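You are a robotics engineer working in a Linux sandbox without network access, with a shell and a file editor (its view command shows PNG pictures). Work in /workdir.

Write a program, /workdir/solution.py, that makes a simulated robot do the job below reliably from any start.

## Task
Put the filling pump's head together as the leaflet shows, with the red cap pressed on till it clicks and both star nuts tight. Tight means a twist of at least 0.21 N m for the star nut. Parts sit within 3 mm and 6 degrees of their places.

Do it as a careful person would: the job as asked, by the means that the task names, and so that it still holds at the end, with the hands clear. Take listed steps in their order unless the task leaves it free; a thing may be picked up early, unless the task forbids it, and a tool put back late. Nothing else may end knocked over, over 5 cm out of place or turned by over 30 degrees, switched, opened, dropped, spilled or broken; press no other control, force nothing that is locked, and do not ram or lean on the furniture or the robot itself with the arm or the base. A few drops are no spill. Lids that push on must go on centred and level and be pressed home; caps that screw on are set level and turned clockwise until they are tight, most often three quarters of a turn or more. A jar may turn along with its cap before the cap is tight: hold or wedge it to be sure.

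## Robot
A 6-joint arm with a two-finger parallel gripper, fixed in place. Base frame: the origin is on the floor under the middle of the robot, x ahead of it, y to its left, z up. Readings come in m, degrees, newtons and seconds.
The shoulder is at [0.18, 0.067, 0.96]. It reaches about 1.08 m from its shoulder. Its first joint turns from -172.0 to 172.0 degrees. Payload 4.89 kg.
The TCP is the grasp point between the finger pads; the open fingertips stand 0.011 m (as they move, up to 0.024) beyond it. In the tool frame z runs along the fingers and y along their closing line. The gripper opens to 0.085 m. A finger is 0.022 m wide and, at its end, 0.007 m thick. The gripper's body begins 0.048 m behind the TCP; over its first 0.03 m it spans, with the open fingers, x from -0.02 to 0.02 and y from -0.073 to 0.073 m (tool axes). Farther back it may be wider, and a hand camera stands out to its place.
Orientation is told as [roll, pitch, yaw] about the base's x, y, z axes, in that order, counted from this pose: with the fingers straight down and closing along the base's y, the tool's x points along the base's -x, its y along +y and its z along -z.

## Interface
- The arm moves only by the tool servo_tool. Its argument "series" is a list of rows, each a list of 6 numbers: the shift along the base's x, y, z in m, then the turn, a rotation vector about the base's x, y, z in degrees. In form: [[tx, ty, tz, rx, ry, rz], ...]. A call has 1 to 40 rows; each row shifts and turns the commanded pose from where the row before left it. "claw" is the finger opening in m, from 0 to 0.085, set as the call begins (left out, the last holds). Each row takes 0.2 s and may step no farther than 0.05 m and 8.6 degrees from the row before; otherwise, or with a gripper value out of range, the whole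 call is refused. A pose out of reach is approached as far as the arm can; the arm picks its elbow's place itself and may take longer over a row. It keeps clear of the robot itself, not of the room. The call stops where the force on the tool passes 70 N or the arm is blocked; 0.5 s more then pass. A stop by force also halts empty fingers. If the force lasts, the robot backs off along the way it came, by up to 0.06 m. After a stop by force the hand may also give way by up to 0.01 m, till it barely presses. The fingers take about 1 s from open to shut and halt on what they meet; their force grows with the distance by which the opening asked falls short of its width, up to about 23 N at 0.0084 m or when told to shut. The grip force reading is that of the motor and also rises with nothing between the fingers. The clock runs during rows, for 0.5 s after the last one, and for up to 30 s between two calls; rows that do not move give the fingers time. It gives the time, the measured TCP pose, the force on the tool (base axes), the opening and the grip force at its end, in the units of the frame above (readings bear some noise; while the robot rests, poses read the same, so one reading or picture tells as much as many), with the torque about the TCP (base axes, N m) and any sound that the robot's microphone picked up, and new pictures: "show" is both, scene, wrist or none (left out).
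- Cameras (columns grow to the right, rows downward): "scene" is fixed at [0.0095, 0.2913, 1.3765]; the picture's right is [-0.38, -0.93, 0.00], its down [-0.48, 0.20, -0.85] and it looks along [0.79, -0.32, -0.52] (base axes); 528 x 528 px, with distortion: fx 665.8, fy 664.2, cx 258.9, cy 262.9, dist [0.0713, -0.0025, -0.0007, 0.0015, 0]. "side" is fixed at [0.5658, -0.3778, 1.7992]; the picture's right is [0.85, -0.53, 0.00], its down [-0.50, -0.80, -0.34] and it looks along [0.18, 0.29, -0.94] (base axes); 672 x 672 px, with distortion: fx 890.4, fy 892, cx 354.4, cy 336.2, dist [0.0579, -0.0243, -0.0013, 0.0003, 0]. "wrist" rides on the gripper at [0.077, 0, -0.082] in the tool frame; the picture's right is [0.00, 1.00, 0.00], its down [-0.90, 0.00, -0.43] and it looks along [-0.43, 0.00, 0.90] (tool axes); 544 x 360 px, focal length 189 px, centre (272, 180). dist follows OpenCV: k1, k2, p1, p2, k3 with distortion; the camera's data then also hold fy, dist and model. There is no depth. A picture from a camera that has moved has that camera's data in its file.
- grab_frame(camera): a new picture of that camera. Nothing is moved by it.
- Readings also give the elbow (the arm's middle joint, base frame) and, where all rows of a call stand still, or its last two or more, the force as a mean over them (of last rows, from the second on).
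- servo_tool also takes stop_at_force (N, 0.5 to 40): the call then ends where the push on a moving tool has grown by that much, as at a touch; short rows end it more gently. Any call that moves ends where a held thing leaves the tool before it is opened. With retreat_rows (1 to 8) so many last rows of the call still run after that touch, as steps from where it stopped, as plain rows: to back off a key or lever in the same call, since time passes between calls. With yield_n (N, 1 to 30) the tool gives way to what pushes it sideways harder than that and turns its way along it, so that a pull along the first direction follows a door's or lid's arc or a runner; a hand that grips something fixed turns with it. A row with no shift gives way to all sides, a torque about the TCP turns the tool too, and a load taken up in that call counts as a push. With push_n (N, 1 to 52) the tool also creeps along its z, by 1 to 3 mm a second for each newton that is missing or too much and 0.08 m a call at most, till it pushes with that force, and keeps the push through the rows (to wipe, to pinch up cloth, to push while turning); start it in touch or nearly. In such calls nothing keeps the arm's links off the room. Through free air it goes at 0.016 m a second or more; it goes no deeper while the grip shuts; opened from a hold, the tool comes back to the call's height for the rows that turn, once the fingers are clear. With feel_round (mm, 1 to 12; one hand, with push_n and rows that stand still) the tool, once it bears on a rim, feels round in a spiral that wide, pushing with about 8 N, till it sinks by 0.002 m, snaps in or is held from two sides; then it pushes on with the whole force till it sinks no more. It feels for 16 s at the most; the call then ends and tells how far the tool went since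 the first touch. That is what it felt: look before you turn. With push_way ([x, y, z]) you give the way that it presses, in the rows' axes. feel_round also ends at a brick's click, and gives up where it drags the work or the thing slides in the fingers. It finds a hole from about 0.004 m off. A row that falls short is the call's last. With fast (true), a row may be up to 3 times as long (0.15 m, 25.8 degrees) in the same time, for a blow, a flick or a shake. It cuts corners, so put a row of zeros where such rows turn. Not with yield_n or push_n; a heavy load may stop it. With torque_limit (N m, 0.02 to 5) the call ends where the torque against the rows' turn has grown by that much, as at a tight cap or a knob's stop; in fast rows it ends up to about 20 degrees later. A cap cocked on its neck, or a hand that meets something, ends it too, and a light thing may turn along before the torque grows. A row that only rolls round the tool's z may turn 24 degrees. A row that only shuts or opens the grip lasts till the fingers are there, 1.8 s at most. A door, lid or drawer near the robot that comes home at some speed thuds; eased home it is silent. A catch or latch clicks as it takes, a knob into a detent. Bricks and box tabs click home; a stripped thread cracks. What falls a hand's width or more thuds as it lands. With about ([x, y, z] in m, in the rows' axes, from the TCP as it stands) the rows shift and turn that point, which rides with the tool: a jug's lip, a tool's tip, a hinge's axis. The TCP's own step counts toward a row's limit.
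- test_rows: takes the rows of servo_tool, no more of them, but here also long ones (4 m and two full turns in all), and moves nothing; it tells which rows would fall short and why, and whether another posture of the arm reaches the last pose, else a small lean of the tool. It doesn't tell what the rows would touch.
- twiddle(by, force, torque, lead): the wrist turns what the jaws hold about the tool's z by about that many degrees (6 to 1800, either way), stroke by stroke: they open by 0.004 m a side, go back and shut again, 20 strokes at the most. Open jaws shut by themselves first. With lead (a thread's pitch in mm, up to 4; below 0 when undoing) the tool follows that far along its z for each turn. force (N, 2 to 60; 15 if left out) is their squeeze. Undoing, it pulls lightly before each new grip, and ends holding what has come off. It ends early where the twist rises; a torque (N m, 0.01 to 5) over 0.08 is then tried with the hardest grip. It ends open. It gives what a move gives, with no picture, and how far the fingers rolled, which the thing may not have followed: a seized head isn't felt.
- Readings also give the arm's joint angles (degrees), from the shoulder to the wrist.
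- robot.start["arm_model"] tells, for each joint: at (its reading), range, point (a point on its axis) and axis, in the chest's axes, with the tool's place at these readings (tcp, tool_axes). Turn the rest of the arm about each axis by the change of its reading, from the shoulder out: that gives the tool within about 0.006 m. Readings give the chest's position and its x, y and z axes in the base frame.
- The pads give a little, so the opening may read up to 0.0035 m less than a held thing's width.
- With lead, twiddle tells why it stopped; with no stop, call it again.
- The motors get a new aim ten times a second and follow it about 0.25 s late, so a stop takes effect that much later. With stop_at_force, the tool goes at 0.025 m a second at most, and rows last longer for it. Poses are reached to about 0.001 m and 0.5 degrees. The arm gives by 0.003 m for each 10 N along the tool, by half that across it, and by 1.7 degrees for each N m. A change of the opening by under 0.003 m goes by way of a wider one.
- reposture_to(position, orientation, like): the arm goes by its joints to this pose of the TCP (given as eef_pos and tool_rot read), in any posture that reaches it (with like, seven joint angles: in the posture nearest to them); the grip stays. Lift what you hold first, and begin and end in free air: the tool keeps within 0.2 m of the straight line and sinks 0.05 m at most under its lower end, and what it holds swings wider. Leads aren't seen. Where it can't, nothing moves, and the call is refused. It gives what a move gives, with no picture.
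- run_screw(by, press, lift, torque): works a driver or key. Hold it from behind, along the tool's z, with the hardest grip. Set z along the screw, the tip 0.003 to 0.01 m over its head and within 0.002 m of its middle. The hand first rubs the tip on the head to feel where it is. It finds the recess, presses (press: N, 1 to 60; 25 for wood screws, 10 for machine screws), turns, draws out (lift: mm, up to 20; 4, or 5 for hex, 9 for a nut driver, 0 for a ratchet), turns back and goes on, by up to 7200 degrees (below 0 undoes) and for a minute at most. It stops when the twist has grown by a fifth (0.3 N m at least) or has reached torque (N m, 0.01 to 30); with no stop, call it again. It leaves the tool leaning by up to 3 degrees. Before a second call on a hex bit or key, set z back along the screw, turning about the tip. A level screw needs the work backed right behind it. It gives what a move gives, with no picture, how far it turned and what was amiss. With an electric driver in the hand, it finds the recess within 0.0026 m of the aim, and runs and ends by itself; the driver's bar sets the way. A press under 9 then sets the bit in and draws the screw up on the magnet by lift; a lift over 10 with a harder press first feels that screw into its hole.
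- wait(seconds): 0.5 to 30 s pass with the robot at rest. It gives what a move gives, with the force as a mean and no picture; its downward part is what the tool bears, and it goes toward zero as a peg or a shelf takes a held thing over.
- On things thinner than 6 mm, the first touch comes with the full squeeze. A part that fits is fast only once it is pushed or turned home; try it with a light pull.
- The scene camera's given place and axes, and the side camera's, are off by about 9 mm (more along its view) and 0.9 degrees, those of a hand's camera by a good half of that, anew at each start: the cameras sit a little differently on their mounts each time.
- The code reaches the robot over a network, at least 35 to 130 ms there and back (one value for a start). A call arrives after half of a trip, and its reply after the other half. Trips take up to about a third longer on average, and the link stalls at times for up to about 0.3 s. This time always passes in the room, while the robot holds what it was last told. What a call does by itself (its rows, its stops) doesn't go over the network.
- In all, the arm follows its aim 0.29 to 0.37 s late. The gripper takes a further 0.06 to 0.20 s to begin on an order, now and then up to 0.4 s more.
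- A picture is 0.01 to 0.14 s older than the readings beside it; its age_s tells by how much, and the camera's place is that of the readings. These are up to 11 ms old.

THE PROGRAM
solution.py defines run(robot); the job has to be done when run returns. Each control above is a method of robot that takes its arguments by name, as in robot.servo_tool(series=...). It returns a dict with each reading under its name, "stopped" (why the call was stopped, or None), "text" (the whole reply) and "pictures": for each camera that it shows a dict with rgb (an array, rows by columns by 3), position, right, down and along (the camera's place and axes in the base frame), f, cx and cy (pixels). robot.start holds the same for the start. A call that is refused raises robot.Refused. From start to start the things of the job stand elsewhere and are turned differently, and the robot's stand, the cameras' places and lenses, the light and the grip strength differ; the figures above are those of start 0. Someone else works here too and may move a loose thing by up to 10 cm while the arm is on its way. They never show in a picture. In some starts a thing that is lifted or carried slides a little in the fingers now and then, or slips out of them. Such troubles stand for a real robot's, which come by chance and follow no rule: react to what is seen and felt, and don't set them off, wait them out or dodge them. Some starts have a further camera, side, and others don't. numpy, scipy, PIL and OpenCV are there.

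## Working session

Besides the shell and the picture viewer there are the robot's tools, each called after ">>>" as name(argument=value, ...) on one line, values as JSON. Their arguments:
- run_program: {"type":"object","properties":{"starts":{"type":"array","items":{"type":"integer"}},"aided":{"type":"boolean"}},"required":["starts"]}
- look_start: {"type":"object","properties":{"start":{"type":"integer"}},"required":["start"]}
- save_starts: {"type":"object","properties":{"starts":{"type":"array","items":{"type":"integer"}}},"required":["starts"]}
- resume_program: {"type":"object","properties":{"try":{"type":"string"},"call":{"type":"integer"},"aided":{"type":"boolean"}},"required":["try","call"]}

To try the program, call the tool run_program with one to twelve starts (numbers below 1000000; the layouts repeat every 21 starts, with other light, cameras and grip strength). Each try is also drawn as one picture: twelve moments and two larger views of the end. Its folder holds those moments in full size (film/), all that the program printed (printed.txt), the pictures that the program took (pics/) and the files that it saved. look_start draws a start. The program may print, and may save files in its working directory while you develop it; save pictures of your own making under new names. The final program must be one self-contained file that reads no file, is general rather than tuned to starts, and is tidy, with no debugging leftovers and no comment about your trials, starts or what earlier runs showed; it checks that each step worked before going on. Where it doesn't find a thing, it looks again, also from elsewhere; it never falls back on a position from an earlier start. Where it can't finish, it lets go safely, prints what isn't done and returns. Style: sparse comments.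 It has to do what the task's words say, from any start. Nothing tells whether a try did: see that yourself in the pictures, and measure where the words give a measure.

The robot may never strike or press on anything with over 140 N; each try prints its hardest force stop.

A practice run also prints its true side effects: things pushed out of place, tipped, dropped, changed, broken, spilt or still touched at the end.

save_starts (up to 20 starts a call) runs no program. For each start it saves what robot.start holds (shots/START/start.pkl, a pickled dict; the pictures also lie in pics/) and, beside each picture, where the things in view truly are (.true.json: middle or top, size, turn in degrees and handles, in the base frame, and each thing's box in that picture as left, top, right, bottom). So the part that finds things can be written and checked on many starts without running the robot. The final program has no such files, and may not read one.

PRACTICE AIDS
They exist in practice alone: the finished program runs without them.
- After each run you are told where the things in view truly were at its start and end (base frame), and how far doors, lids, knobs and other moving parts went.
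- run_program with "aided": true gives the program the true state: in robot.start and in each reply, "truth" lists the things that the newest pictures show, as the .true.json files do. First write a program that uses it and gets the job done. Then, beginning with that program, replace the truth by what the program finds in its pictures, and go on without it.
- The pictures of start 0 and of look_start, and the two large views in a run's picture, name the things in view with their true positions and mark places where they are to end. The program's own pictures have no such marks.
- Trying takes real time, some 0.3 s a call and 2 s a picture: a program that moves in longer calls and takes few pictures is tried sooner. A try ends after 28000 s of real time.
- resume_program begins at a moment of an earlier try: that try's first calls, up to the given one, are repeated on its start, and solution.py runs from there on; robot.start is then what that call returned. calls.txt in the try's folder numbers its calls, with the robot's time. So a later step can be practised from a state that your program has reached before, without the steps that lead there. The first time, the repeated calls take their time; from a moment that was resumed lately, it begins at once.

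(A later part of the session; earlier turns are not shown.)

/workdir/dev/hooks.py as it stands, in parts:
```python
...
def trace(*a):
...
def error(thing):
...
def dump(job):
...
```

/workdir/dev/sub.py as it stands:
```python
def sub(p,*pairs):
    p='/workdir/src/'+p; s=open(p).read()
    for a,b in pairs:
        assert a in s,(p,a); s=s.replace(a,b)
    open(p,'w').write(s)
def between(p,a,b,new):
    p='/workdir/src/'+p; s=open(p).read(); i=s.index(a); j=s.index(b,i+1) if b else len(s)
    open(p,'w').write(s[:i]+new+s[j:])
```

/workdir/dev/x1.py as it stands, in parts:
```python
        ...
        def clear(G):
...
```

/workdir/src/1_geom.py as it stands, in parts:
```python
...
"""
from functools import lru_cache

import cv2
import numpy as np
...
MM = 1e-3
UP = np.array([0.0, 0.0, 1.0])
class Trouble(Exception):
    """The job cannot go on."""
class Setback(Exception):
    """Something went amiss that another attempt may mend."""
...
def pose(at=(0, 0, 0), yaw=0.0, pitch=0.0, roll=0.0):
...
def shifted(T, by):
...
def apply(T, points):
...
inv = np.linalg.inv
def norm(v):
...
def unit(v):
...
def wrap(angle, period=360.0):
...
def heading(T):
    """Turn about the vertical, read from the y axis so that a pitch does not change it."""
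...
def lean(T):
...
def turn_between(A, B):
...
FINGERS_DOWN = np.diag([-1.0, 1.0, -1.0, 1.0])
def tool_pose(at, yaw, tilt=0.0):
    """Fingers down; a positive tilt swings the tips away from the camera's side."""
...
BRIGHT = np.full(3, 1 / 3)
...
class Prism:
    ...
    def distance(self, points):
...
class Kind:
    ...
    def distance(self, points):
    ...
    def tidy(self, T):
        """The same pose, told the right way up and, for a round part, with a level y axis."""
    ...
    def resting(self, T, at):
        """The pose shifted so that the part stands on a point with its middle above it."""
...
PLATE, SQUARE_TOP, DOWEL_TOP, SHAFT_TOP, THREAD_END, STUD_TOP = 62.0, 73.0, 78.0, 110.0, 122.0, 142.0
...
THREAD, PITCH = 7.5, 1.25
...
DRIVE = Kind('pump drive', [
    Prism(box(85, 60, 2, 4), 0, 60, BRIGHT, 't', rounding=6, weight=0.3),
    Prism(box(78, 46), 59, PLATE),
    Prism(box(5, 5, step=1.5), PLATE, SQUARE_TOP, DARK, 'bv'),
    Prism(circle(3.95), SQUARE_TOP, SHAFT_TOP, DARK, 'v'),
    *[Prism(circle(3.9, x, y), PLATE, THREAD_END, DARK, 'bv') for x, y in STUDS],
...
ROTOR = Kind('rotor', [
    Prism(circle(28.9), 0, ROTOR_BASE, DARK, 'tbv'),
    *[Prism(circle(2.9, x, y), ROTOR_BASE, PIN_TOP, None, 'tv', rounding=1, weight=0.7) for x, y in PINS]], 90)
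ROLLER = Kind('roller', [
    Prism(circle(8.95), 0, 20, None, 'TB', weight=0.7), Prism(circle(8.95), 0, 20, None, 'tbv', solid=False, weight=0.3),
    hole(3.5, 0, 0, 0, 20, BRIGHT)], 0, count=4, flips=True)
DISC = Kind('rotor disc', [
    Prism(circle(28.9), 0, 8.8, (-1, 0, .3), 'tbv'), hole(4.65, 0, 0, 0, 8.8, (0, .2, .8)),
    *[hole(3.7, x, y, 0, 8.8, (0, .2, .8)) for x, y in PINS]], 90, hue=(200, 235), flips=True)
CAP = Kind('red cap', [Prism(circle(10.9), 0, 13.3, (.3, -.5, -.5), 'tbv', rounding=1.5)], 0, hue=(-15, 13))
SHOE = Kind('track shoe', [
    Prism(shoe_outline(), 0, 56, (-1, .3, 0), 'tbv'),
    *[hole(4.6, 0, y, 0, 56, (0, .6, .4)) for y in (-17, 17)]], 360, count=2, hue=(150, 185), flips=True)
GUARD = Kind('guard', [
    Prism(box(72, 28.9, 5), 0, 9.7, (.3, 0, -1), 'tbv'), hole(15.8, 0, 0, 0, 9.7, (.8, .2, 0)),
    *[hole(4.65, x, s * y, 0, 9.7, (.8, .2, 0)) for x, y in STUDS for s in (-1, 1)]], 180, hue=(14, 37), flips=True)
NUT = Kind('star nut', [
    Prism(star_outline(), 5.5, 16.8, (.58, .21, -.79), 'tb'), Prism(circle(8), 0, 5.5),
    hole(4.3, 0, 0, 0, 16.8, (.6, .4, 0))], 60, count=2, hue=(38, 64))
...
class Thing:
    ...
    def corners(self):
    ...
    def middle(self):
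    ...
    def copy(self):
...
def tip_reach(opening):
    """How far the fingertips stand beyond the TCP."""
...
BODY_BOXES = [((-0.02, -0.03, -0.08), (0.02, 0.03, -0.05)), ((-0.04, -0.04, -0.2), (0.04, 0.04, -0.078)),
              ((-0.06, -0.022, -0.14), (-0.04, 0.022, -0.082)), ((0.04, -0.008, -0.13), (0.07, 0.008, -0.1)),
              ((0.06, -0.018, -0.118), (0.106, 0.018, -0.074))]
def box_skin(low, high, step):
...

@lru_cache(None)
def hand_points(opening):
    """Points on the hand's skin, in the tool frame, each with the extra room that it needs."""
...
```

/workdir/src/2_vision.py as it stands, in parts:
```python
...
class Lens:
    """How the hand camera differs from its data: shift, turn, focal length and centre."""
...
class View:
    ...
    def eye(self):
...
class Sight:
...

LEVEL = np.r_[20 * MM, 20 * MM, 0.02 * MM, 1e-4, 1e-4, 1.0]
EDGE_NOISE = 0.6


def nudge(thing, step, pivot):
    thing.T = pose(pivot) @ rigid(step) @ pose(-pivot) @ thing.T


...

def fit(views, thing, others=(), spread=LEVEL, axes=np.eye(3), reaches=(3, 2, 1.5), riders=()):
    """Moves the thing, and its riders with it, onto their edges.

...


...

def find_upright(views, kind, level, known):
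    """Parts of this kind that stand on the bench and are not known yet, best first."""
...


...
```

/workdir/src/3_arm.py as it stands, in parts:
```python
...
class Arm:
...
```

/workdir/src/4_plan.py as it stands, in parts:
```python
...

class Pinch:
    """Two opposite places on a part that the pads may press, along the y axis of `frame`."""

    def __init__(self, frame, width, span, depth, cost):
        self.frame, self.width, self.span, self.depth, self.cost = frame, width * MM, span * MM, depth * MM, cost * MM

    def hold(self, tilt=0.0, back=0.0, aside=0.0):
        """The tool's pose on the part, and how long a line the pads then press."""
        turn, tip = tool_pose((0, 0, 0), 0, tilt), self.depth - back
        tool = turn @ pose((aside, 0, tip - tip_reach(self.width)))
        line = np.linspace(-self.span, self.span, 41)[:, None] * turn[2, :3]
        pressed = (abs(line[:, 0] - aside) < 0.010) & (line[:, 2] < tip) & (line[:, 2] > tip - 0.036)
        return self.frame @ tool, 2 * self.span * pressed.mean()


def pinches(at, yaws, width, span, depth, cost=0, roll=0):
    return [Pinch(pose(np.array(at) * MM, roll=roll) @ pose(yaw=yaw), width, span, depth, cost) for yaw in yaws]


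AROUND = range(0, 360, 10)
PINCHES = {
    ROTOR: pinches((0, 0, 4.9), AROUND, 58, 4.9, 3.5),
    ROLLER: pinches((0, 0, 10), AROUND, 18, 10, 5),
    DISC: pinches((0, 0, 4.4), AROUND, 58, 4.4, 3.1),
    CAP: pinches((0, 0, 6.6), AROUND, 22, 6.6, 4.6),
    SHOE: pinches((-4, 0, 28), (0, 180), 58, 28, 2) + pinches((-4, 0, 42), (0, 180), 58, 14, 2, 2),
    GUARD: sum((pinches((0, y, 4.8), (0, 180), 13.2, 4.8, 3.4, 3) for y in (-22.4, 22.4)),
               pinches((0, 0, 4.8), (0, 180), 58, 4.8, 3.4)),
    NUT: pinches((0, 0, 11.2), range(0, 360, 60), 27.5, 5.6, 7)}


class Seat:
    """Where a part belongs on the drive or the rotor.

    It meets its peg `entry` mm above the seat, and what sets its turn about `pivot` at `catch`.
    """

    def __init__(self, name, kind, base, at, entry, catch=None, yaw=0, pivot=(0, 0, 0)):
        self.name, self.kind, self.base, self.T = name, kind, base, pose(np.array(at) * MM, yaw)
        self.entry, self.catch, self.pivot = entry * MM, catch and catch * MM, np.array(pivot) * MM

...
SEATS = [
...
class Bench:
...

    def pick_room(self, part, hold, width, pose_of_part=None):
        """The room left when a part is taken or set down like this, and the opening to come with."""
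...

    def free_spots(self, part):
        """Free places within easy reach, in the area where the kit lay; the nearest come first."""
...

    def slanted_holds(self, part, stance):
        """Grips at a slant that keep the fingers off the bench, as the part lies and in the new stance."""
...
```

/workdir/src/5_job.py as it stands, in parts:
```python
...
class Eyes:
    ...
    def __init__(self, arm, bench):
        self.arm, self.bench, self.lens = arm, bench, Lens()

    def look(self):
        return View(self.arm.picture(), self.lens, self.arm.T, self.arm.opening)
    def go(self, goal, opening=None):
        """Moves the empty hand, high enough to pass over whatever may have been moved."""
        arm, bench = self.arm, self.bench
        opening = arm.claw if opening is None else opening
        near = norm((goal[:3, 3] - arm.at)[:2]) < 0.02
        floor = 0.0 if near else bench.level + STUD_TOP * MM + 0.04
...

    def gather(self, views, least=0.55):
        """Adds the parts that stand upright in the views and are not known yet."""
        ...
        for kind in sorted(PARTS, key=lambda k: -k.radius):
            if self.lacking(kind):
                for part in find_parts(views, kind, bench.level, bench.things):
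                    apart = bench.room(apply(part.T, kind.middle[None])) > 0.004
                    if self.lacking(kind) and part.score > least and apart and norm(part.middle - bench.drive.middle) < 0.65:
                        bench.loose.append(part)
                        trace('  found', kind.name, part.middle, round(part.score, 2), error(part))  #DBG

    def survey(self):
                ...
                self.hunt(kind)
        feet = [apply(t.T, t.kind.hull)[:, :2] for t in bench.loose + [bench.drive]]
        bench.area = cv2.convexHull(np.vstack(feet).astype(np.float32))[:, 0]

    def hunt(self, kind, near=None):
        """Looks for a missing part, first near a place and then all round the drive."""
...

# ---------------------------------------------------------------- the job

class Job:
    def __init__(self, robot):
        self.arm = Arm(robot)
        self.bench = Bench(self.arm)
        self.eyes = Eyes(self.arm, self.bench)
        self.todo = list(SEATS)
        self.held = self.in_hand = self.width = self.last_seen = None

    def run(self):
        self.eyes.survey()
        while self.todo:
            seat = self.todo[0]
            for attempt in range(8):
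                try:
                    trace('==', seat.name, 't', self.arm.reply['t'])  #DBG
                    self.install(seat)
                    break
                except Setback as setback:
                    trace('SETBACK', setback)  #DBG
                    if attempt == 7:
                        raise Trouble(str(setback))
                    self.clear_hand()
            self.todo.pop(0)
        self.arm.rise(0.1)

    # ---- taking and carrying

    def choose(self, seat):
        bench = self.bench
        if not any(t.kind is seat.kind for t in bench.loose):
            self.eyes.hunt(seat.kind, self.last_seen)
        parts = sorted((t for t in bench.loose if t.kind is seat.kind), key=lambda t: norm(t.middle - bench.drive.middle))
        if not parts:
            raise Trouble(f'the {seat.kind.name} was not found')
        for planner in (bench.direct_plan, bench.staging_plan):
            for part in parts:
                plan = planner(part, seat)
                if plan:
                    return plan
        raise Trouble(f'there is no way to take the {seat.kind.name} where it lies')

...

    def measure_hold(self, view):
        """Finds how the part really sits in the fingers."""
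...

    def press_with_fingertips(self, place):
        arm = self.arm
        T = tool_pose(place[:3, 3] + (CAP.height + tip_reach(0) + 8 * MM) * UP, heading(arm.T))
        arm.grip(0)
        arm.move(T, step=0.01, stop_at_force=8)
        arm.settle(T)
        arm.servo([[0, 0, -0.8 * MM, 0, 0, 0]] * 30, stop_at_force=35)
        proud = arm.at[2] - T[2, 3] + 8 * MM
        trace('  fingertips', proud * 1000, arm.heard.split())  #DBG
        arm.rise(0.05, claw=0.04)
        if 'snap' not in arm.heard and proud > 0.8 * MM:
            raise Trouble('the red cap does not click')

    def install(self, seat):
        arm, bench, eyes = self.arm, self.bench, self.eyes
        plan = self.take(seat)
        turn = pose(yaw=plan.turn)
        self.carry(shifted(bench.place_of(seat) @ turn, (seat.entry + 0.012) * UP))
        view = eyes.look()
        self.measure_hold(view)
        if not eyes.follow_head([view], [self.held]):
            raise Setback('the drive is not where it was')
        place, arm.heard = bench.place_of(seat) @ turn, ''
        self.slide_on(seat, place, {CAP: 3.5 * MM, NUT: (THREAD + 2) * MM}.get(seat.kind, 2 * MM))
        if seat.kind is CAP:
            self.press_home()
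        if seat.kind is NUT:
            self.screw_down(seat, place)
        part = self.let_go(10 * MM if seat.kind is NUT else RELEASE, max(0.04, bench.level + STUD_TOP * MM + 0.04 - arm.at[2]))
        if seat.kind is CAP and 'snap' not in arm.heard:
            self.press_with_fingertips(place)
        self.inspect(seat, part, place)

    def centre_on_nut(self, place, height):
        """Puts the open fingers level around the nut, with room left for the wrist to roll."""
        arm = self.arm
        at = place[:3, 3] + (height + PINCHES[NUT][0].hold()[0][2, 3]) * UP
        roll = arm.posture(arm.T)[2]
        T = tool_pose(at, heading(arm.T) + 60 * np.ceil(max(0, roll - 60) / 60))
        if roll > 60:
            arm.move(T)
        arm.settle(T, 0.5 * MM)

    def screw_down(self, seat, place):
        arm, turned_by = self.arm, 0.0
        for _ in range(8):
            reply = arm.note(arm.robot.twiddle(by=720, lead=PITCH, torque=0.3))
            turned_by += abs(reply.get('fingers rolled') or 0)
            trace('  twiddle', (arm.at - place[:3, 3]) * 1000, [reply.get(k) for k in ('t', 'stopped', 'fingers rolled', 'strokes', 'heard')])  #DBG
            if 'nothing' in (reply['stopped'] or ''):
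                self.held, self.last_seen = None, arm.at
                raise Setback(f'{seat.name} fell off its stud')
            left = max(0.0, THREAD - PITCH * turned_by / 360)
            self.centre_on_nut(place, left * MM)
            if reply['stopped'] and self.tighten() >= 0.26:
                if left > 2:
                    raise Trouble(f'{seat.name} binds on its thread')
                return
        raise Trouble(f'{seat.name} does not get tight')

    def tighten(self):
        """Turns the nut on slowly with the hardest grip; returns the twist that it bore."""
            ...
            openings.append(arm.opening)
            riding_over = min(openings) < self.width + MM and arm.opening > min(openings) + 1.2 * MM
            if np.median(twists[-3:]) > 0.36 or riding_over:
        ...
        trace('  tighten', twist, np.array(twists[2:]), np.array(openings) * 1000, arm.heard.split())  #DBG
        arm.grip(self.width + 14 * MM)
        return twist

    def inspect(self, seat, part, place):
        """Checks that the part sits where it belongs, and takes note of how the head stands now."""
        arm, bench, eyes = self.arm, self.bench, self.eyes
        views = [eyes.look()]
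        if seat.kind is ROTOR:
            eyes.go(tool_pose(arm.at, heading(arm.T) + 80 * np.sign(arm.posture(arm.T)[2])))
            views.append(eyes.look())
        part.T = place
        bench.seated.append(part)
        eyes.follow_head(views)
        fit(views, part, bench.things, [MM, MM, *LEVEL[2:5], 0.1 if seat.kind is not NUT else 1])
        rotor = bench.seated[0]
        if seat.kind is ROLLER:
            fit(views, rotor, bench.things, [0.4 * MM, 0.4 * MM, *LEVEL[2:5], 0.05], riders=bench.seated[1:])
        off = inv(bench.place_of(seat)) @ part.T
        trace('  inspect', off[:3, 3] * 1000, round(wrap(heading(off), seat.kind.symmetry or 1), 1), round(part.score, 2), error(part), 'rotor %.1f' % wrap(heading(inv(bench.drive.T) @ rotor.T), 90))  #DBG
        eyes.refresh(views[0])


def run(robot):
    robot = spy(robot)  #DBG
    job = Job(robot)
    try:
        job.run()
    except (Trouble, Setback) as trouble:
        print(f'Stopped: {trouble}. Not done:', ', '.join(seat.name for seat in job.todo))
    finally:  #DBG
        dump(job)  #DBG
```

```bash
cd /workdir && python - <<'E'
import sys; sys.path.insert(0,'dev')
from sub import *
between('4_plan.py',"class Pinch:","class Seat:",'''class Pinch:
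    """Two opposite places on a part that the pads may press, along the y axis of `frame`."""

    def __init__(self, frame, width, span, depth, cost=0, slant=180, seats=True):
        self.frame, self.shape = frame, (width * MM, span * MM, depth * MM)
        self.width, self.cost, self.slant, self.seats = width * MM, cost * MM, slant, seats

    def hold(self, aside=0.0):
        return self.frame @ pad_pose(*self.shape, 0, 0, aside)[0]


def pad_pose(width, span, depth, tilt, back, aside):
    """The tool's pose at a pinch, and how long a line the pads then press."""
    turn, tip = tool_pose((0, 0, 0), 0, tilt), depth - back
    line = np.linspace(-span, span, 41)[:, None] * turn[2, :3]
    pressed = (abs(line[:, 0] - aside) < 0.010) & (line[:, 2] < tip) & (line[:, 2] > tip - 0.036)
    return turn @ pose((aside, 0, tip - tip_reach(width))), 2 * span * pressed.mean()


def fingertips(width):
    return np.array([(x, y * (width / 2 + 0.007), tip_reach(width)) for x in (-0.011, 0.011) for y in (-1, 1)])


TILTS = np.arange(-180, 180, 6)


@lru_cache(None)
def pad_poses(width, span, depth):
    """For each tilt, the tool's possible poses at a pinch with their fingertips and their worth."""
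    shifts = [(back * MM, aside * MM) for aside in (0, -4, 4, -7, 7) for back in range(14)]
    table = [[pad_pose(width, span, depth, tilt, *shift) for shift in shifts] for tilt in TILTS]
    holds, bite = (np.array([[cell[i] for cell in row] for row in table]) for i in (0, 1))
    tips = fingertips(width) @ holds[..., :3, :3].swapaxes(-1, -2) + holds[..., None, :3, 3]
    return holds, tips, np.minimum(bite, 10 * MM) - abs(np.array(shifts)) @ (0.02, 0.25)


def pinches(at, yaws, *size, roll=0, **traits):
    return [Pinch(pose(np.array(at) * MM, roll=roll) @ pose(yaw=yaw), *size, **traits) for yaw in yaws]


def end_pinches(kind, span, x=0.0):
    return pinches((x, 0, kind.height / 2 / MM), (0, 180), kind.height / MM, span, 4, roll=90, cost=2, seats=False)


AROUND, BOTH = range(0, 360, 10), (0, 180)
PINCHES = {
    ROTOR: pinches((0, 0, 4.9), AROUND, 58, 4.9, 3.5),
    ROLLER: pinches((0, 0, 10), AROUND, 18, 10, 5) + end_pinches(ROLLER, 9),
    DISC: pinches((0, 0, 4.4), AROUND, 58, 4.4, 3.1) + end_pinches(DISC, 29),
    CAP: pinches((0, 0, 6.6), AROUND, 22, 6.6, 4.6) + end_pinches(CAP, 11),
    SHOE: pinches((-4, 0, 28), BOTH, 58, 28, 2) + pinches((-4, 0, 42), BOTH, 58, 14, 2, cost=2) + end_pinches(SHOE, 29, -3),
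    GUARD: pinches((0, 0, 4.8), BOTH, 58, 4.8, 3.4, slant=36)
    + [p for y in (-22.4, 22.4) for p in pinches((0, y, 4.8), BOTH, 13.2, 4.8, 3.4, cost=3, slant=12)]
    + [p for x in (-44, 44) for p in pinches((x, 0, 4.8), (90, 270), 56.2, 4.8, 3.4, cost=4, slant=12, seats=False)],
    NUT: pinches((0, 0, 11.2), range(0, 360, 60), 27.5, 5.6, 7)
    + pinches((0, 0, 11.2), range(30, 360, 60), 31.8, 5.6, 7, cost=1.5, seats=False) + end_pinches(NUT, 8)}


def regrips_needed(kind, T):
    """How many quarter turns part this pose from the upright one."""
    T = kind.tidy(T)
    return 2 if kind is SHOE and abs(T[2, 1]) > 0.7 else int(lean(T) > 45) + int(lean(T) > 135)


def way_in(T):
    """The steepest way from above into a grip that runs along the pads."""
    return unit(UP - T[2, 1] * T[:3, 1])


''')
between('4_plan.py',"    def pick_room(self","    def free_spots(",'''    def pick_room(self, part, T, width):
        """The room left when a part is taken or set down with the tool at T, and the opening to come with."""
        if not (self.arm.reaches(T) and self.arm.reaches(shifted(T, 0.08 * UP), 0.005)):
            return -1.0, width
        way = [shifted(T, back * way_in(T)) for back in ((0, 0.015, 0.03, 0.05) if abs(T[2, 1]) > 0.05 else (0,))]
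        best = (-1.0, width)
        for play in (12 * MM, 6 * MM):
            room = min(self.clearance(step, width + play, part) for step in way)
            best = max(best, (room if play > 6 * MM else min(room - MM, 3 * MM), width + play))
            if best[0] > 3 * MM:
                break
        return best

    def seat_holds(self, part, seat):
        """The grips in which the part can be seated: merit, hold, width and the part's turn on the seat."""
        kind, place, arm, merits, holds = part.kind, self.place_of(seat), self.arm, {}, []
        for aside in (0, -3 * MM, 3 * MM) if kind is ROLLER else (0,):
            for pinch in (p for p in PINCHES[kind] if p.seats):
                hold, options = pinch.hold(aside), []
                for turn in range(0, 360, kind.symmetry or 10):
                    on_seat = pose(yaw=turn) @ hold
                    key, T = tuple(np.round(on_seat, 4).ravel() + 0.0), place @ on_seat
                    if key not in merits:
                        room = self.clearance(T, pinch.width + RELEASE, part) if arm.reaches(T) else -1
                        roll = abs(arm.posture(T)[2])
                        merits[key] = min(room, 6 * MM) - 4e-6 * roll - 3e-5 * max(0, roll - 110) * (kind is NUT)
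                    options.append((merits[key], turn))
                merit, turn = max(options)
                if merit > 0.5 * MM:
                    holds.append((merit - abs(aside) / 10 - pinch.cost, hold, pinch.width, turn))
        return holds

    def direct_plan(self, part, seat):
        """The best grip that serves both to take the part and to seat it."""
        plans = []
        for merit, hold, width, turn in self.seat_holds(part, seat) if lean(part.T) < 40 else ():
            T = part.T @ hold
            if apply(T, fingertips(width))[:, 2].min() > self.level + 0.8 * MM:
                room, opening = self.pick_room(part, T, width)
                merit += min(room, 10 * MM) / 2 - 4e-6 * abs(self.arm.posture(T)[2]) - 0.02 * abs(T[2, 1])
                if room > 2 * MM:
                    plans.append((merit, Plan(part, hold, width, opening, turn)))
        return max(plans, key=lambda plan: plan[0])[1] if plans else None

''')
between('4_plan.py',"    def slanted_holds(",None,'''    def slanted_holds(self, part, T, most):
        """Grips that can take the part at pose T and stand it so that it needs `most` regrips or fewer.

        Yields the regrips left, the cost, the new stance and the plan, the most promising first.
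        """
        kind, options = part.kind, []
        lowest = apply(T, kind.hull)[:, 2].min()
        floor = lowest + (0.8 * MM if lowest < self.level + MM else 2.8 * MM)
        for pinch in PINCHES[kind]:
            holds, tips, worth = pad_poses(*pinch.shape)
            for pitch in (0, 90, -90, 180):
                stance = kind.resting(pose(pitch=pitch) @ inv(pinch.frame), np.zeros(3))
                left = regrips_needed(kind, stance)
                now, then = (T @ pinch.frame)[2], (stance @ pinch.frame)[2]
                if left > most or abs(now[1]) > 0.75:
                    continue
                upright = np.minimum(*(-holds[:, 0, :3, 2] @ up[:3] for up in (now, then)))
                free = ((tips @ now[:3]).min(2) + now[3] > floor) & ((tips @ then[:3]).min(2) + then[3] > 0.8 * MM)
                for i in np.nonzero((upright > 0.49) & (abs(TILTS) <= pinch.slant))[0]:
                    j = (worth[i] * free[i]).argmax()
                    if free[i, j] and worth[i, j] > 2.5 * MM:
                        cost = pinch.cost - worth[i, j] + 1e-4 * np.degrees(np.arccos(min(1, upright[i]))) + 0.012 * abs(now[1])
                        options.append((left, cost, stance, pinch.frame @ holds[i, j], pinch.width))
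        for left, cost, stance, hold, width in sorted(options, key=lambda option: option[:2]):
            if apply(stance @ hold, HAND_CORNERS)[:, 2].min() > 10 * MM:
                room, opening = self.pick_room(part, T @ hold, width)
                if room > 1.5 * MM:
                    yield left, cost - min(room, 14 * MM), stance, Plan(part, hold, width, opening)

    def staging_plan(self, part, seat=None):
        """A way to bring a part to a free spot, nearer to upright, from where it can go on."""
        kind, spots = part.kind, self.free_spots(part)
        onward = self.seat_holds(part, seat) if seat else []

        def leads_on(spot, left):
            if left:
                return any(self.slanted_holds(part, spot, left - 1))
            return not seat or any(self.pick_room(part, spot @ hold, width)[0] > 6 * MM for _, hold, width, _ in onward)

        options = self.slanted_holds(part, part.T, regrips_needed(kind, part.T))
        for _ in range(4):
            for left, _, stance, plan in sorted(islice(options, 12), key=lambda option: option[:2]):
                if not self.arm.attains(part.T @ plan.hold):
                    continue
                own = heading(part.T @ plan.hold) - heading(stance @ plan.hold)
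                for at, yaw in product(spots, sorted(range(-180, 180, 30), key=abs)):
                    plan.spot = kind.resting(pose(yaw=own + yaw) @ stance, at)
                    T = plan.spot @ plan.hold
                    if self.pick_room(part, T, plan.width)[0] > 8 * MM and leads_on(plan.spot, left) and self.arm.attains(T):
                        return plan
        return None

    def clearing_plan(self, part, seat):
        """A way to move aside a loose neighbour that keeps the fingers from the part."""
        for other in sorted(self.loose, key=lambda t: t.distance(part.corners).min()):
            if other is not part and other.distance(part.corners).min() < 0.06:
                self.loose.remove(other)
                helps = any(self.slanted_holds(part, part.T, 2))
                self.loose.append(other)
                plan = helps and self.staging_plan(other)
                if plan:
                    return plan
        return None
''')
sub('1_geom.py',("from functools import lru_cache\n","from functools import lru_cache\nfrom itertools import islice, product\n"),
('''@lru_cache(None)
def hand_points''','''HAND_CORNERS = np.vstack([box_skin(*b, 1.0) for b in BODY_BOXES])


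@lru_cache(None)
def hand_points'''))

# ---- Eyes
sub('5_job.py',
("        self.arm, self.bench, self.lens = arm, bench, Lens()\n","        self.arm, self.bench, self.lens = arm, bench, Lens()\n        self.lost = []\n"),
("    def gather(self, views, least=0.55):","    def gather(self, views, least=0.55, sure=True):"),
("find_parts(views","find_upright(views"),
("                        bench.loose.append(part)\n                        trace('  found'","                        part.sure = sure\n                        bench.loose.append(part)\n                        trace('  found'"),
("        arm, bench = self.arm, self.bench\n        views = self.find_kit()","        arm, bench = self.arm, self.bench\n        bench.drive, bench.leaflet, bench.loose = None, None, []\n        views = self.find_kit()"),
("        feet = [apply(t.T, t.kind.hull)[:, :2] for t in bench.loose + [bench.drive]]","        feet = [t.corners[:, :2] for t in bench.loose + [bench.drive]]"),
("            if self.lacking(kind):\n                self.hunt(kind)\n","            while self.lacking(kind) and self.hunt(kind):\n                pass\n"))
between('5_job.py',"    def hunt(self","# ---------------------------------------------------------------- the job",'''    def lose(self, part, near):
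        if part in self.bench.loose:
            self.bench.loose.remove(part)
        self.lost.append((part.kind, near))

    def examine(self, kind, at, first=None):
        """Looks at a place from all sides for a part in any pose; tells whether there is one."""
        bench = self.bench
        swings = (-110, 0, 110) if self.arm.posture(self.arm.T)[2] > 0 else (110, 0, -110)
        views = [self.look_at(at, swing, 0.17 + kind.radius / 2) for swing in swings]
        views = [first] + views if first else views
        part = find_tumbled(views, kind, at, bench.level, bench.things)
        trace('  examine', kind.name, at, '->', part.middle, 'lean %.0f' % lean(part.T), round(part.score, 2), error(part)); snapshot(self, kind, at, len(views), first)  #DBG
        if part.score < 0.5 or any(t.kind is kind and norm(t.middle - part.middle) < 0.008 for t in bench.things):
            return False
        bench.loose.append(part)
        return True

    def hunt(self, kind, near=None):
        """Looks for a missing part, first near a place and then all round the drive."""
        bench, tried = self.bench, []
        centre = bench.drive.T[:3, 3]
        places = [] if near is None else [np.r_[near[:2], bench.level]] * 3
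        places += [centre + apply(pose(yaw=self.arm.azimuth(centre) + yaw), (r, 0, 0))
                   for r, yaws in ((0.17, (0, 90, 180, 270)), (0.38, range(30, 360, 60))) for yaw in yaws]
        for i, place in enumerate(places):
            if bench.leaflet and bench.leaflet.distance(place[None] + 0.1 * UP)[0] < 0:
                continue
            view = self.look_at(place, (0, 110, -110)[i % 3], 0.27)
            found = [at for at in suspects(view, kind, bench.level, bench.things)
                     if norm(at - centre) < 0.65 and all(norm(at - other) > 0.015 for other in tried)]
            found = [(find_tumbled([view], kind, at, bench.level, bench.things).score, at)
                     for at in sorted(found, key=lambda at: norm(at - place))[:8]]
            trace('  hunt', kind.name, place, [(round(float(s), 2), at) for s, at in found], truth_of_kind(kind))  #DBG
            for score, at in sorted(found, key=lambda guess: -guess[0])[:2]:
                if score > 0.4:
                    tried.append(at)
                    if self.examine(kind, at, view):
                        return True
        return False

    def account_for(self, kind):
        """Finds what was lost, and makes sure of the parts of the kind that is needed now."""
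        bench = self.bench
        for part in [t for t in bench.loose if t.kind is kind and not t.sure]:
            bench.loose.remove(part)
            if not self.examine(kind, part.middle):
                self.lose(part, part.middle)
        while self.lost:
            lost_kind, near = self.lost.pop()
            if self.lacking(lost_kind):
                self.hunt(lost_kind, near)
        if not any(t.kind is kind for t in bench.loose) and not self.hunt(kind):
            raise Trouble(f'the {kind.name} was not found')

    def confirm(self, view, part):
        """Corrects the part's place from a close view; gives the part up as lost if it is not there."""
        others = [t for t in self.bench.things if t is not part]
        seen = search(view, part.kind, part.T, others, angles=None if lean(part.T) < 2 else [0])
        trace('  confirm', part.kind.name, (seen.middle - part.middle) * 1000, round(seen.score, 2), error(seen))  #DBG
        if seen.score < min(0.45, 0.7 * part.score):
            self.lose(part, part.middle)
            return False
        turn = wrap(turn_between(part.T, seen.T)[2], part.period) if part.period else 0
        part.T = shifted(turned(part.T, part.kind, turn), seen.middle - part.middle)
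        return True

    def refresh(self, view):
        """Notes loose parts that have left their places, and finds them again if they show."""
        bench = self.bench
        for part in list(bench.loose):
            if norm(view.eye - part.middle) < 0.36 and Sight(view, part, bench.things).share > 0.8:
                others = [t for t in bench.things if t is not part]
                if rate([view], part, others) < 0.3 and search(view, part.kind, part.T, others, angles=[0]).score < 0.35:
                    trace('  gone', part.kind.name, part.middle)  #DBG
                    self.lose(part, part.middle)
        self.gather([view], 0.62, sure=False)

    def follow_head(self, views, load=()):
        """Corrects the place of the drive with all that is on it; tells whether the views bear it out."""
        bench = self.bench
        head, around = [bench.drive] + bench.seated, bench.loose + list(load)

        def support(things):
            sights = [Sight(v, t, things + around).measure(1.5) for v in views for t in things]
            return sum(s.support() for s in sights) / max(sum(s.weight.sum() for s in sights), 20)

        moved = [t.copy() for t in head]
        fit(views, moved[0], moved + around, level_spread(3 * MM, 0.04), reaches=(5, 3, 2, 1.5), riders=moved[1:])
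        before, after = support(head), support(moved)
        shift = norm(moved[0].corners - bench.drive.corners).max()
        trace('  head', round(before, 2), round(after, 2), 'shift %.2f' % (shift * 1000), error(moved[0]))  #DBG
        if max(before, after) < 0.33:
            return False
        self.move_head(moved[0], 1.0 if shift > 0.8 * MM and after > before + 0.05 else 0.4)
        return True

    def move_head(self, seen, share=1.0):
        drive = self.bench.drive
        pivot, turn = drive.middle, wrap(heading(seen.T) - heading(drive.T), DRIVE.symmetry)
        step = share * np.r_[seen.middle - pivot, 0, 0, np.radians(turn)]
        for thing in [drive] + self.bench.seated:
            nudge(thing, step, pivot)

    def find_head(self):
        """Makes sure of the drive's place, and searches for the drive if it has been moved."""
        bench = self.bench
        for _ in range(3):
            views = [self.look_at(bench.drive.middle, swing, 0.22) for swing in (-60, 60)]
            if self.follow_head(views) and self.follow_head(views):
                return
            views = self.overview(bench.drive.middle, bench.level)
            self.move_head(find_large(views, DRIVE, pose(bench.level * UP), [BRIGHT], 2.5 * MM))
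        raise Trouble('the drive was not found again')


''')
sub('2_vision.py',("LEVEL = np.r_[20 * MM, 20 * MM, 0.02 * MM, 1e-4, 1e-4, 1.0]\nEDGE_NOISE = 0.6\n",'''EDGE_NOISE = 0.6


def level_spread(shift=0.02, turn=1.0):
    return np.r_[shift, shift, 0.02 * MM, 1e-4, 1e-4, turn]
'''),("spread=LEVEL,","spread=level_spread(),"))

between('5_job.py',"class Job:","    def measure_hold(",'''class Job:
    def __init__(self, robot):
        self.arm = Arm(robot)
        self.bench = Bench(self.arm)
        self.eyes = Eyes(self.arm, self.bench)
        self.todo = list(SEATS)
        self.held = self.plan = self.in_hand = self.width = None
        self.head_in_doubt = False

    def run(self):
        self.insist(self.eyes.survey, 3)
        while self.todo:
            trace('==', self.todo[0].name, 't', self.arm.reply['t'])  #DBG
            self.insist(self.install, 10)
        self.arm.rise(0.1)

    def insist(self, step, attempts):
        for left in reversed(range(attempts)):
            try:
                return step()
            except (Setback, self.arm.robot.Refused) as setback:
                trace('SETBACK', setback)  #DBG
                if not left:
                    raise Trouble(str(setback))
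                self.clear_hand()

    def withdraw(self):
        """Lets go of what the hand holds and lifts the hand clear."""
        with suppress(Trouble, self.arm.robot.Refused):
            self.clear_hand()
        with suppress(self.arm.robot.Refused):
            if self.held:
                self.arm.servo([[0, 0, -3 * MM, 0, 0, 0]] * 40, stop_at_force=4)
                self.let_go()
            self.arm.rise(0.1)

    # ---- taking and carrying

    def choose(self, seat):
        bench = self.bench
        parts = sorted((t for t in bench.loose if t.kind is seat.kind),
                       key=lambda t: norm(t.middle - bench.drive.middle))
        for planner, part in product((bench.direct_plan, bench.staging_plan, bench.clearing_plan), parts):
            plan = planner(part, seat)
            if plan:
                return plan
            if bench.drive.distance(part.corners).min() < 0.06 and part.middle[2] > bench.level + 0.05:
                plan = bench.staging_plan(part, seat)
                if plan:
                    return plan
        self.eyes.lose(parts[0], parts[0].middle)
        raise Setback(f'there is no way to take the {seat.kind.name} where it lies')

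    def take(self, plan):
        """Looks closely at the part and takes it; tells whether it was still where the plan had it."""
        arm, bench, eyes, part = self.arm, self.bench, self.eyes, plan.part
        planned, above = part.T, part.T @ plan.hold
        top = max(part.corners[:, 2].max() + 0.02, bench.level + 0.07)
        rise = top - apply(above, fingertips(plan.opening))[:, 2].min()
        above = shifted(above, way_in(above) * rise / way_in(above)[2])
        trace('  plan', part.kind.name, 'direct' if plan.spot is None else ('stage', plan.spot[:3, 3], round(lean(plan.spot)), round(lean(plan.spot @ plan.hold @ FINGERS_DOWN))), 'lean %.0f' % lean(above @ FINGERS_DOWN), 'roll %.0f' % arm.posture(above)[2], 'w %.0f' % (plan.width * 1000), 'room %.1f' % (bench.clearance(part.T @ plan.hold, plan.opening, part) * 1000))  #DBG
        eyes.go(arm.within_reach(above), plan.opening)
        view = eyes.look()
        there = eyes.confirm(view, part)
        eyes.refresh(view)
        if not there or part not in bench.loose:
            return False
        if norm((part.T - planned)[:3, 3]) > 0.01 or norm(turn_between(planned, part.T)) > 10:
            return False
        if bench.clearance(part.T @ plan.hold, plan.opening, part) < 0.5 * MM:
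            return False
        self.grasp(plan)
        return True

    def grasp(self, plan):
        arm, part = self.arm, plan.part
        goal = part.T @ plan.hold
        way = way_in(goal)
        over = arm.within_reach(shifted(goal, way * (arm.at[2] - goal[2, 3]) / way[2]))
        if not arm.move(over, shifted(goal, 0.003 * way), step=0.006, stop_at_force=6):
            arm.move(over)
            self.eyes.lose(part, part.middle)
            raise Setback(f'the fingers met something beside the {part.kind.name}')
        arm.settle(goal)
        arm.grip(0)
        trace('  grasp', (goal[:3, 3] - arm.at) * 1000, 'w %.1f' % (arm.opening * 1000), arm.force)  #DBG
        if not -5 * MM < arm.opening - plan.width < 3.5 * MM:
            arm.grip(plan.opening)
            arm.move(over, step=0.015)
            self.eyes.lose(part, part.middle)
            raise Setback(f'the {part.kind.name} did not come between the fingers')
        self.bench.loose.remove(part)
        self.held, self.plan, self.width, self.in_hand = part, plan, arm.opening, inv(arm.T) @ part.T
        self.in_hand[1, 3] = inv(plan.hold)[1, 3]

    def still_held(self):
        arm, part = self.arm, self.held
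        if arm.opening < self.width - 5 * MM or 'left the tool' in (arm.reply['stopped'] or ''):
            self.held = None
            self.eyes.lose(part, arm.at)
            arm.grip(self.width + RELEASE)
            raise Setback(f'the {part.kind.name} slipped out of the fingers')
        part.T = arm.T @ self.in_hand

    def carry(self, T):
        """Carries the held part to a pose, as low as the things on the way allow."""
        kind = self.held.kind
        load = apply(self.in_hand, np.vstack([kind.hull[::2], kind.hull[::2] * (0.5, 0.5, 1)]))
        arrived = self.arm.follow(self.bench.route(T @ inv(self.in_hand), self.width, load))
        self.still_held()
        if not arrived:
            self.arm.rise(0.03)
            raise Setback(f'the {kind.name} met something on its way')

    def let_go(self, play=RELEASE, lift=0.06):
        part, self.held = self.held, None
        self.arm.grip(max(self.arm.opening, self.width + play))
        self.arm.rise(lift)
        return part

    def set_down(self, spot):
        self.carry(shifted(spot, 0.018 * UP))
        self.arm.servo([[0, 0, -1.5 * MM, 0, 0, 0]] * 30, stop_at_force=4)
        self.still_held()
        trace('  set down', (self.held.T - spot)[:3, 3] * 1000, self.arm.reply['stopped'][:20])  #DBG
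        as_planned = abs(self.held.T[2, 3] - spot[2, 3]) < 3 * MM
        part = self.let_go(12 * MM)
        part.T = part.kind.tidy(part.kind.resting(spot, np.r_[part.middle[:2], self.bench.level]))
        part.sure = as_planned and lean(part.T) < 1
        self.bench.loose.append(part)

    def clear_hand(self):
        """Sets what the hand still holds on a free spot."""
        bench, part = self.bench, self.held
        for _ in range(3):
            if self.held:
                with suppress(Setback):
                    self.still_held()
                    stance = np.eye(4) if self.plan.spot is None else self.plan.spot
                    own = heading(self.arm.T) - heading(stance @ self.plan.hold)
                    spots = [part.kind.resting(pose(yaw=own + yaw) @ stance, at)
                             for at in bench.free_spots(part) for yaw in (0, 45, -45, 90, -90, 135, -135)]
                    rooms = [min(bench.pick_room(part, T @ inv(self.in_hand), self.width)[0], 0.01) for T in spots]
                    if max(rooms, default=0) > 0:
                        self.set_down(spots[np.argmax(rooms)])
        if self.held:
            raise Trouble(f'the {part.kind.name} could not be set down')

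    # ---- seating

''')
between('5_job.py',"    def press_with_fingertips(","    def centre_on_nut(",'''    def press_with_fingertips(self, place):
        arm = self.arm
        T = tool_pose(place[:3, 3] + (CAP.height + tip_reach(0) + 8 * MM) * UP, arm.azimuth(place[:3, 3]))
        self.eyes.go(shifted(T, 0.03 * UP), 0.0)
        arm.move(T, step=0.006, stop_at_force=8)
        arm.settle(T)
        arm.servo([[0, 0, -0.8 * MM, 0, 0, 0]] * 30, stop_at_force=30)
        proud = arm.at[2] - T[2, 3] + 8 * MM
        trace('  fingertips', proud * 1000, arm.heard.split())  #DBG
        arm.rise(0.05, claw=0.04)
        if 'snap' not in arm.heard and proud > 0.8 * MM:
            raise Trouble('the red cap does not click')

    def lying_in_place(self):
        """A seat of the present step on which a loose part has come to lie by itself, and that part."""
        kind = self.todo[0].kind
        for seat, part in product(self.todo, self.bench.loose):
            if seat.kind is kind and part.kind is kind:
                off = inv(self.bench.place_of(seat)) @ part.T
                height = {CAP: 4.5 * MM, NUT: (THREAD + 3) * MM}.get(kind, 2.5 * MM)
                turn = 0 if kind in (NUT, CAP, ROLLER) else wrap(heading(off), kind.symmetry)
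                if norm(off[:2, 3]) < 3 * MM and off[2, 3] < height and lean(off) < 7 and abs(turn) < 5:
                    return seat, part
        return None

    def install(self):
        """Takes the next part, by way of free spots if its pose calls for that, and seats it."""
        eyes, seat = self.eyes, self.todo[0]
        if self.head_in_doubt:
            eyes.find_head()
        for _ in range(10):
            eyes.account_for(seat.kind)
            in_place = self.lying_in_place()
            if in_place:
                return self.finish_in_place(*in_place)
            plan = self.choose(seat)
            if self.take(plan):
                if plan.spot is None:
                    return self.put_on(seat, pose(yaw=plan.turn))
                self.set_down(plan.spot)
        raise Trouble(f'the {seat.kind.name} could not be taken')

    def put_on(self, seat, turn):
        arm, bench, eyes = self.arm, self.bench, self.eyes
        self.carry(shifted(bench.place_of(seat) @ turn, (seat.entry + 0.012) * UP))
        view = eyes.look()
        self.measure_hold(view)
        self.head_in_doubt = not eyes.follow_head([view], [self.held]) and not self.head_in_doubt
        if self.head_in_doubt:
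            raise Setback('the drive is not where it was')
        place, arm.heard = bench.place_of(seat) @ turn, ''
        self.slide_on(seat, place, {CAP: 3.5 * MM, NUT: (THREAD + 2) * MM}.get(seat.kind, 2 * MM))
        if seat.kind is CAP:
            self.press_home()
        if seat.kind is NUT:
            self.screw_down(seat, place, THREAD * MM)
        part = self.let_go(lift=max(0.04, bench.level + STUD_TOP * MM + 0.04 - arm.at[2]))
        if seat.kind is CAP and 'snap' not in arm.heard:
            self.press_with_fingertips(place)
        self.inspect(seat, part, place)

    def finish_in_place(self, seat, part):
        arm, place = self.arm, self.bench.place_of(seat)
        trace('  IN PLACE', seat.name, (part.T - place)[:3, 3] * 1000)  #DBG
        self.bench.loose.remove(part)
        if seat.kind is CAP:
            self.press_with_fingertips(place)
        if seat.kind is NUT:
            yaw = arm.azimuth(part.middle)
            T = pose(place[:3, 3], yaw + wrap(heading(part.T) - yaw, NUT.symmetry)) @ NUT_HOLD
            self.eyes.go(shifted(T, 0.04 * UP), NUT_WIDTH + 14 * MM)
            self.held, self.width = part, NUT_WIDTH
            self.screw_down(seat, place, 0.0, max(0.0, part.T[2, 3] - place[2, 3]))
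            self.let_go(lift=0.04)
        part.T = pose(place[:3, 3], heading(part.T))
        self.bench.seated.append(part)
        self.todo.remove(seat)

''')
between('5_job.py',"    def centre_on_nut(","    def tighten(",'''    def centre_on_nut(self, place, height):
        """Puts the open fingers level around the nut, with room left for the wrist to roll."""
        arm = self.arm
        turn = 60 * np.ceil(max(0, arm.posture(arm.T)[2] - 60) / 60)
        T = pose(place[:3, 3] + height * UP, heading(arm.T) + turn) @ NUT_HOLD
        if turn or norm(T[:3, 3] - arm.at) > 0.01:
            arm.move(T, step=0.006, stop_at_force=8)
        arm.settle(T, 0.5 * MM)

    def screw_down(self, seat, place, travel, height=None):
        """Runs the nut down its thread, by `travel` at least, and tightens it."""
        arm, gone = self.arm, 0.0
        if height is not None:
            self.centre_on_nut(place, height)
        for _ in range(8):
            reply = arm.note(arm.robot.twiddle(by=720, lead=PITCH, torque=0.3))
            gone += PITCH * MM * abs(reply['fingers rolled']) / 360
            trace('  twiddle', (arm.at - place[:3, 3]) * 1000, [reply.get(k) for k in ('t', 'stopped', 'fingers rolled', 'strokes', 'heard')])  #DBG
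            if 'nothing' in (reply['stopped'] or ''):
                self.eyes.lose(self.let_go(), place[:3, 3])
                raise Setback(f'{seat.name} fell off its stud')
            self.centre_on_nut(place, max(0.0, (height or travel) - gone))
            if reply['stopped'] and self.tighten() >= 0.26 and gone > travel - 2 * MM:
                return
        self.let_go()
        raise Trouble(f'{seat.name} does not get tight')

''')
between('5_job.py',"    def inspect(",None,'''    def inspect(self, seat, part, place):
        """Checks that the part sits where it belongs, and takes note of how the head stands now."""
        arm, bench, eyes = self.arm, self.bench, self.eyes
        views = [eyes.look()]
        if seat.kind is ROTOR:
            eyes.go(tool_pose(arm.at, heading(arm.T) + 80 * np.sign(arm.posture(arm.T)[2])))
            views.append(eyes.look())
        part.T = place
        if seat.kind is NUT:
            part.T = pose(place[:3, 3], heading(search(views[0], NUT, place, bench.things, 2 * MM).T))
        bench.seated.append(part)
        self.head_in_doubt = not eyes.follow_head(views)
        fit(views, part, bench.things, level_spread(MM, 0.1))
        if seat.kind is ROLLER:
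            fit(views, bench.seated[0], bench.things, level_spread(0.4 * MM, 0.05), riders=bench.seated[1:])
        off = inv(bench.place_of(seat)) @ part.T
        trace('  inspect', off[:3, 3] * 1000, round(wrap(heading(off), seat.kind.symmetry or 1), 1), round(part.score, 2), error(part))  #DBG
        eyes.refresh(views[0])
        if part.score < 0.45 or norm(off[:2, 3]) > 2.5 * MM:
            bench.seated.remove(part)
            eyes.lose(part, part.middle)
            raise Setback(f'{seat.name} does not show in its place')
        self.todo.remove(seat)


def run(robot):
    robot = spy(robot)  #DBG
    job = Job(robot)
    try:
        job.run()
    except Trouble as trouble:
        job.withdraw()
        print(f'Stopped, as {trouble}. Not done:', ', '.join(seat.name for seat in job.todo))
    dump(job)  #DBG
''')
sub('5_job.py',("min(openings) < self.width + MM and","min(openings) < NUT_WIDTH + MM and"),("arm.grip(self.width + 14 * MM)","arm.grip(NUT_WIDTH + 14 * MM)"))
sub('4_plan.py',("\n\ndef regrips_needed","NUT_HOLD, NUT_WIDTH = PINCHES[NUT][0].hold(), PINCHES[NUT][0].width\n\n\ndef regrips_needed"))
sub('1_geom.py',("from functools import","from contextlib import suppress\nfrom functools import"))
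E
grep -n "LEVEL" src/*.py; sed -n '/def slide_on/,/def press_home/p' src/5_job.py
```

```text
    def slide_on(self, seat, place, enough=2 * MM):
        """Slides the part down its peg, feeling round or turning it a little where it does not go."""
        arm, turns = self.arm, [2.5, -2.5, 5, -5, 7.5, -7.5]
        arm.settle(shifted(place, (seat.entry + 2.5 * MM) * UP) @ inv(self.in_hand))
        height, stuck = self.lower(seat, place), 0
        while height > enough:
            before = height
            if stuck and seat.catch and abs(height - seat.catch) < 4 * MM and turns:
                pivot, T = apply(self.held.T, seat.pivot), shifted(self.held.T, 2.5 * MM * UP)
                turn = pose(pivot, turns.pop(0) + wrap(heading(place) - heading(T))) @ pose(-pivot)
                arm.settle(turn @ T @ inv(self.in_hand))
                height = self.lower(seat, place)
            elif stuck < 2:
                height = self.feel(place, 2.5 + 2 * stuck)
            else:
                arm.rise(seat.entry - height + 0.01)
                raise Setback(f'{seat.name} does not go down its peg')
            stuck = stuck + 1 if height > before - 2 * MM else 0

    def press_home(self):
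```

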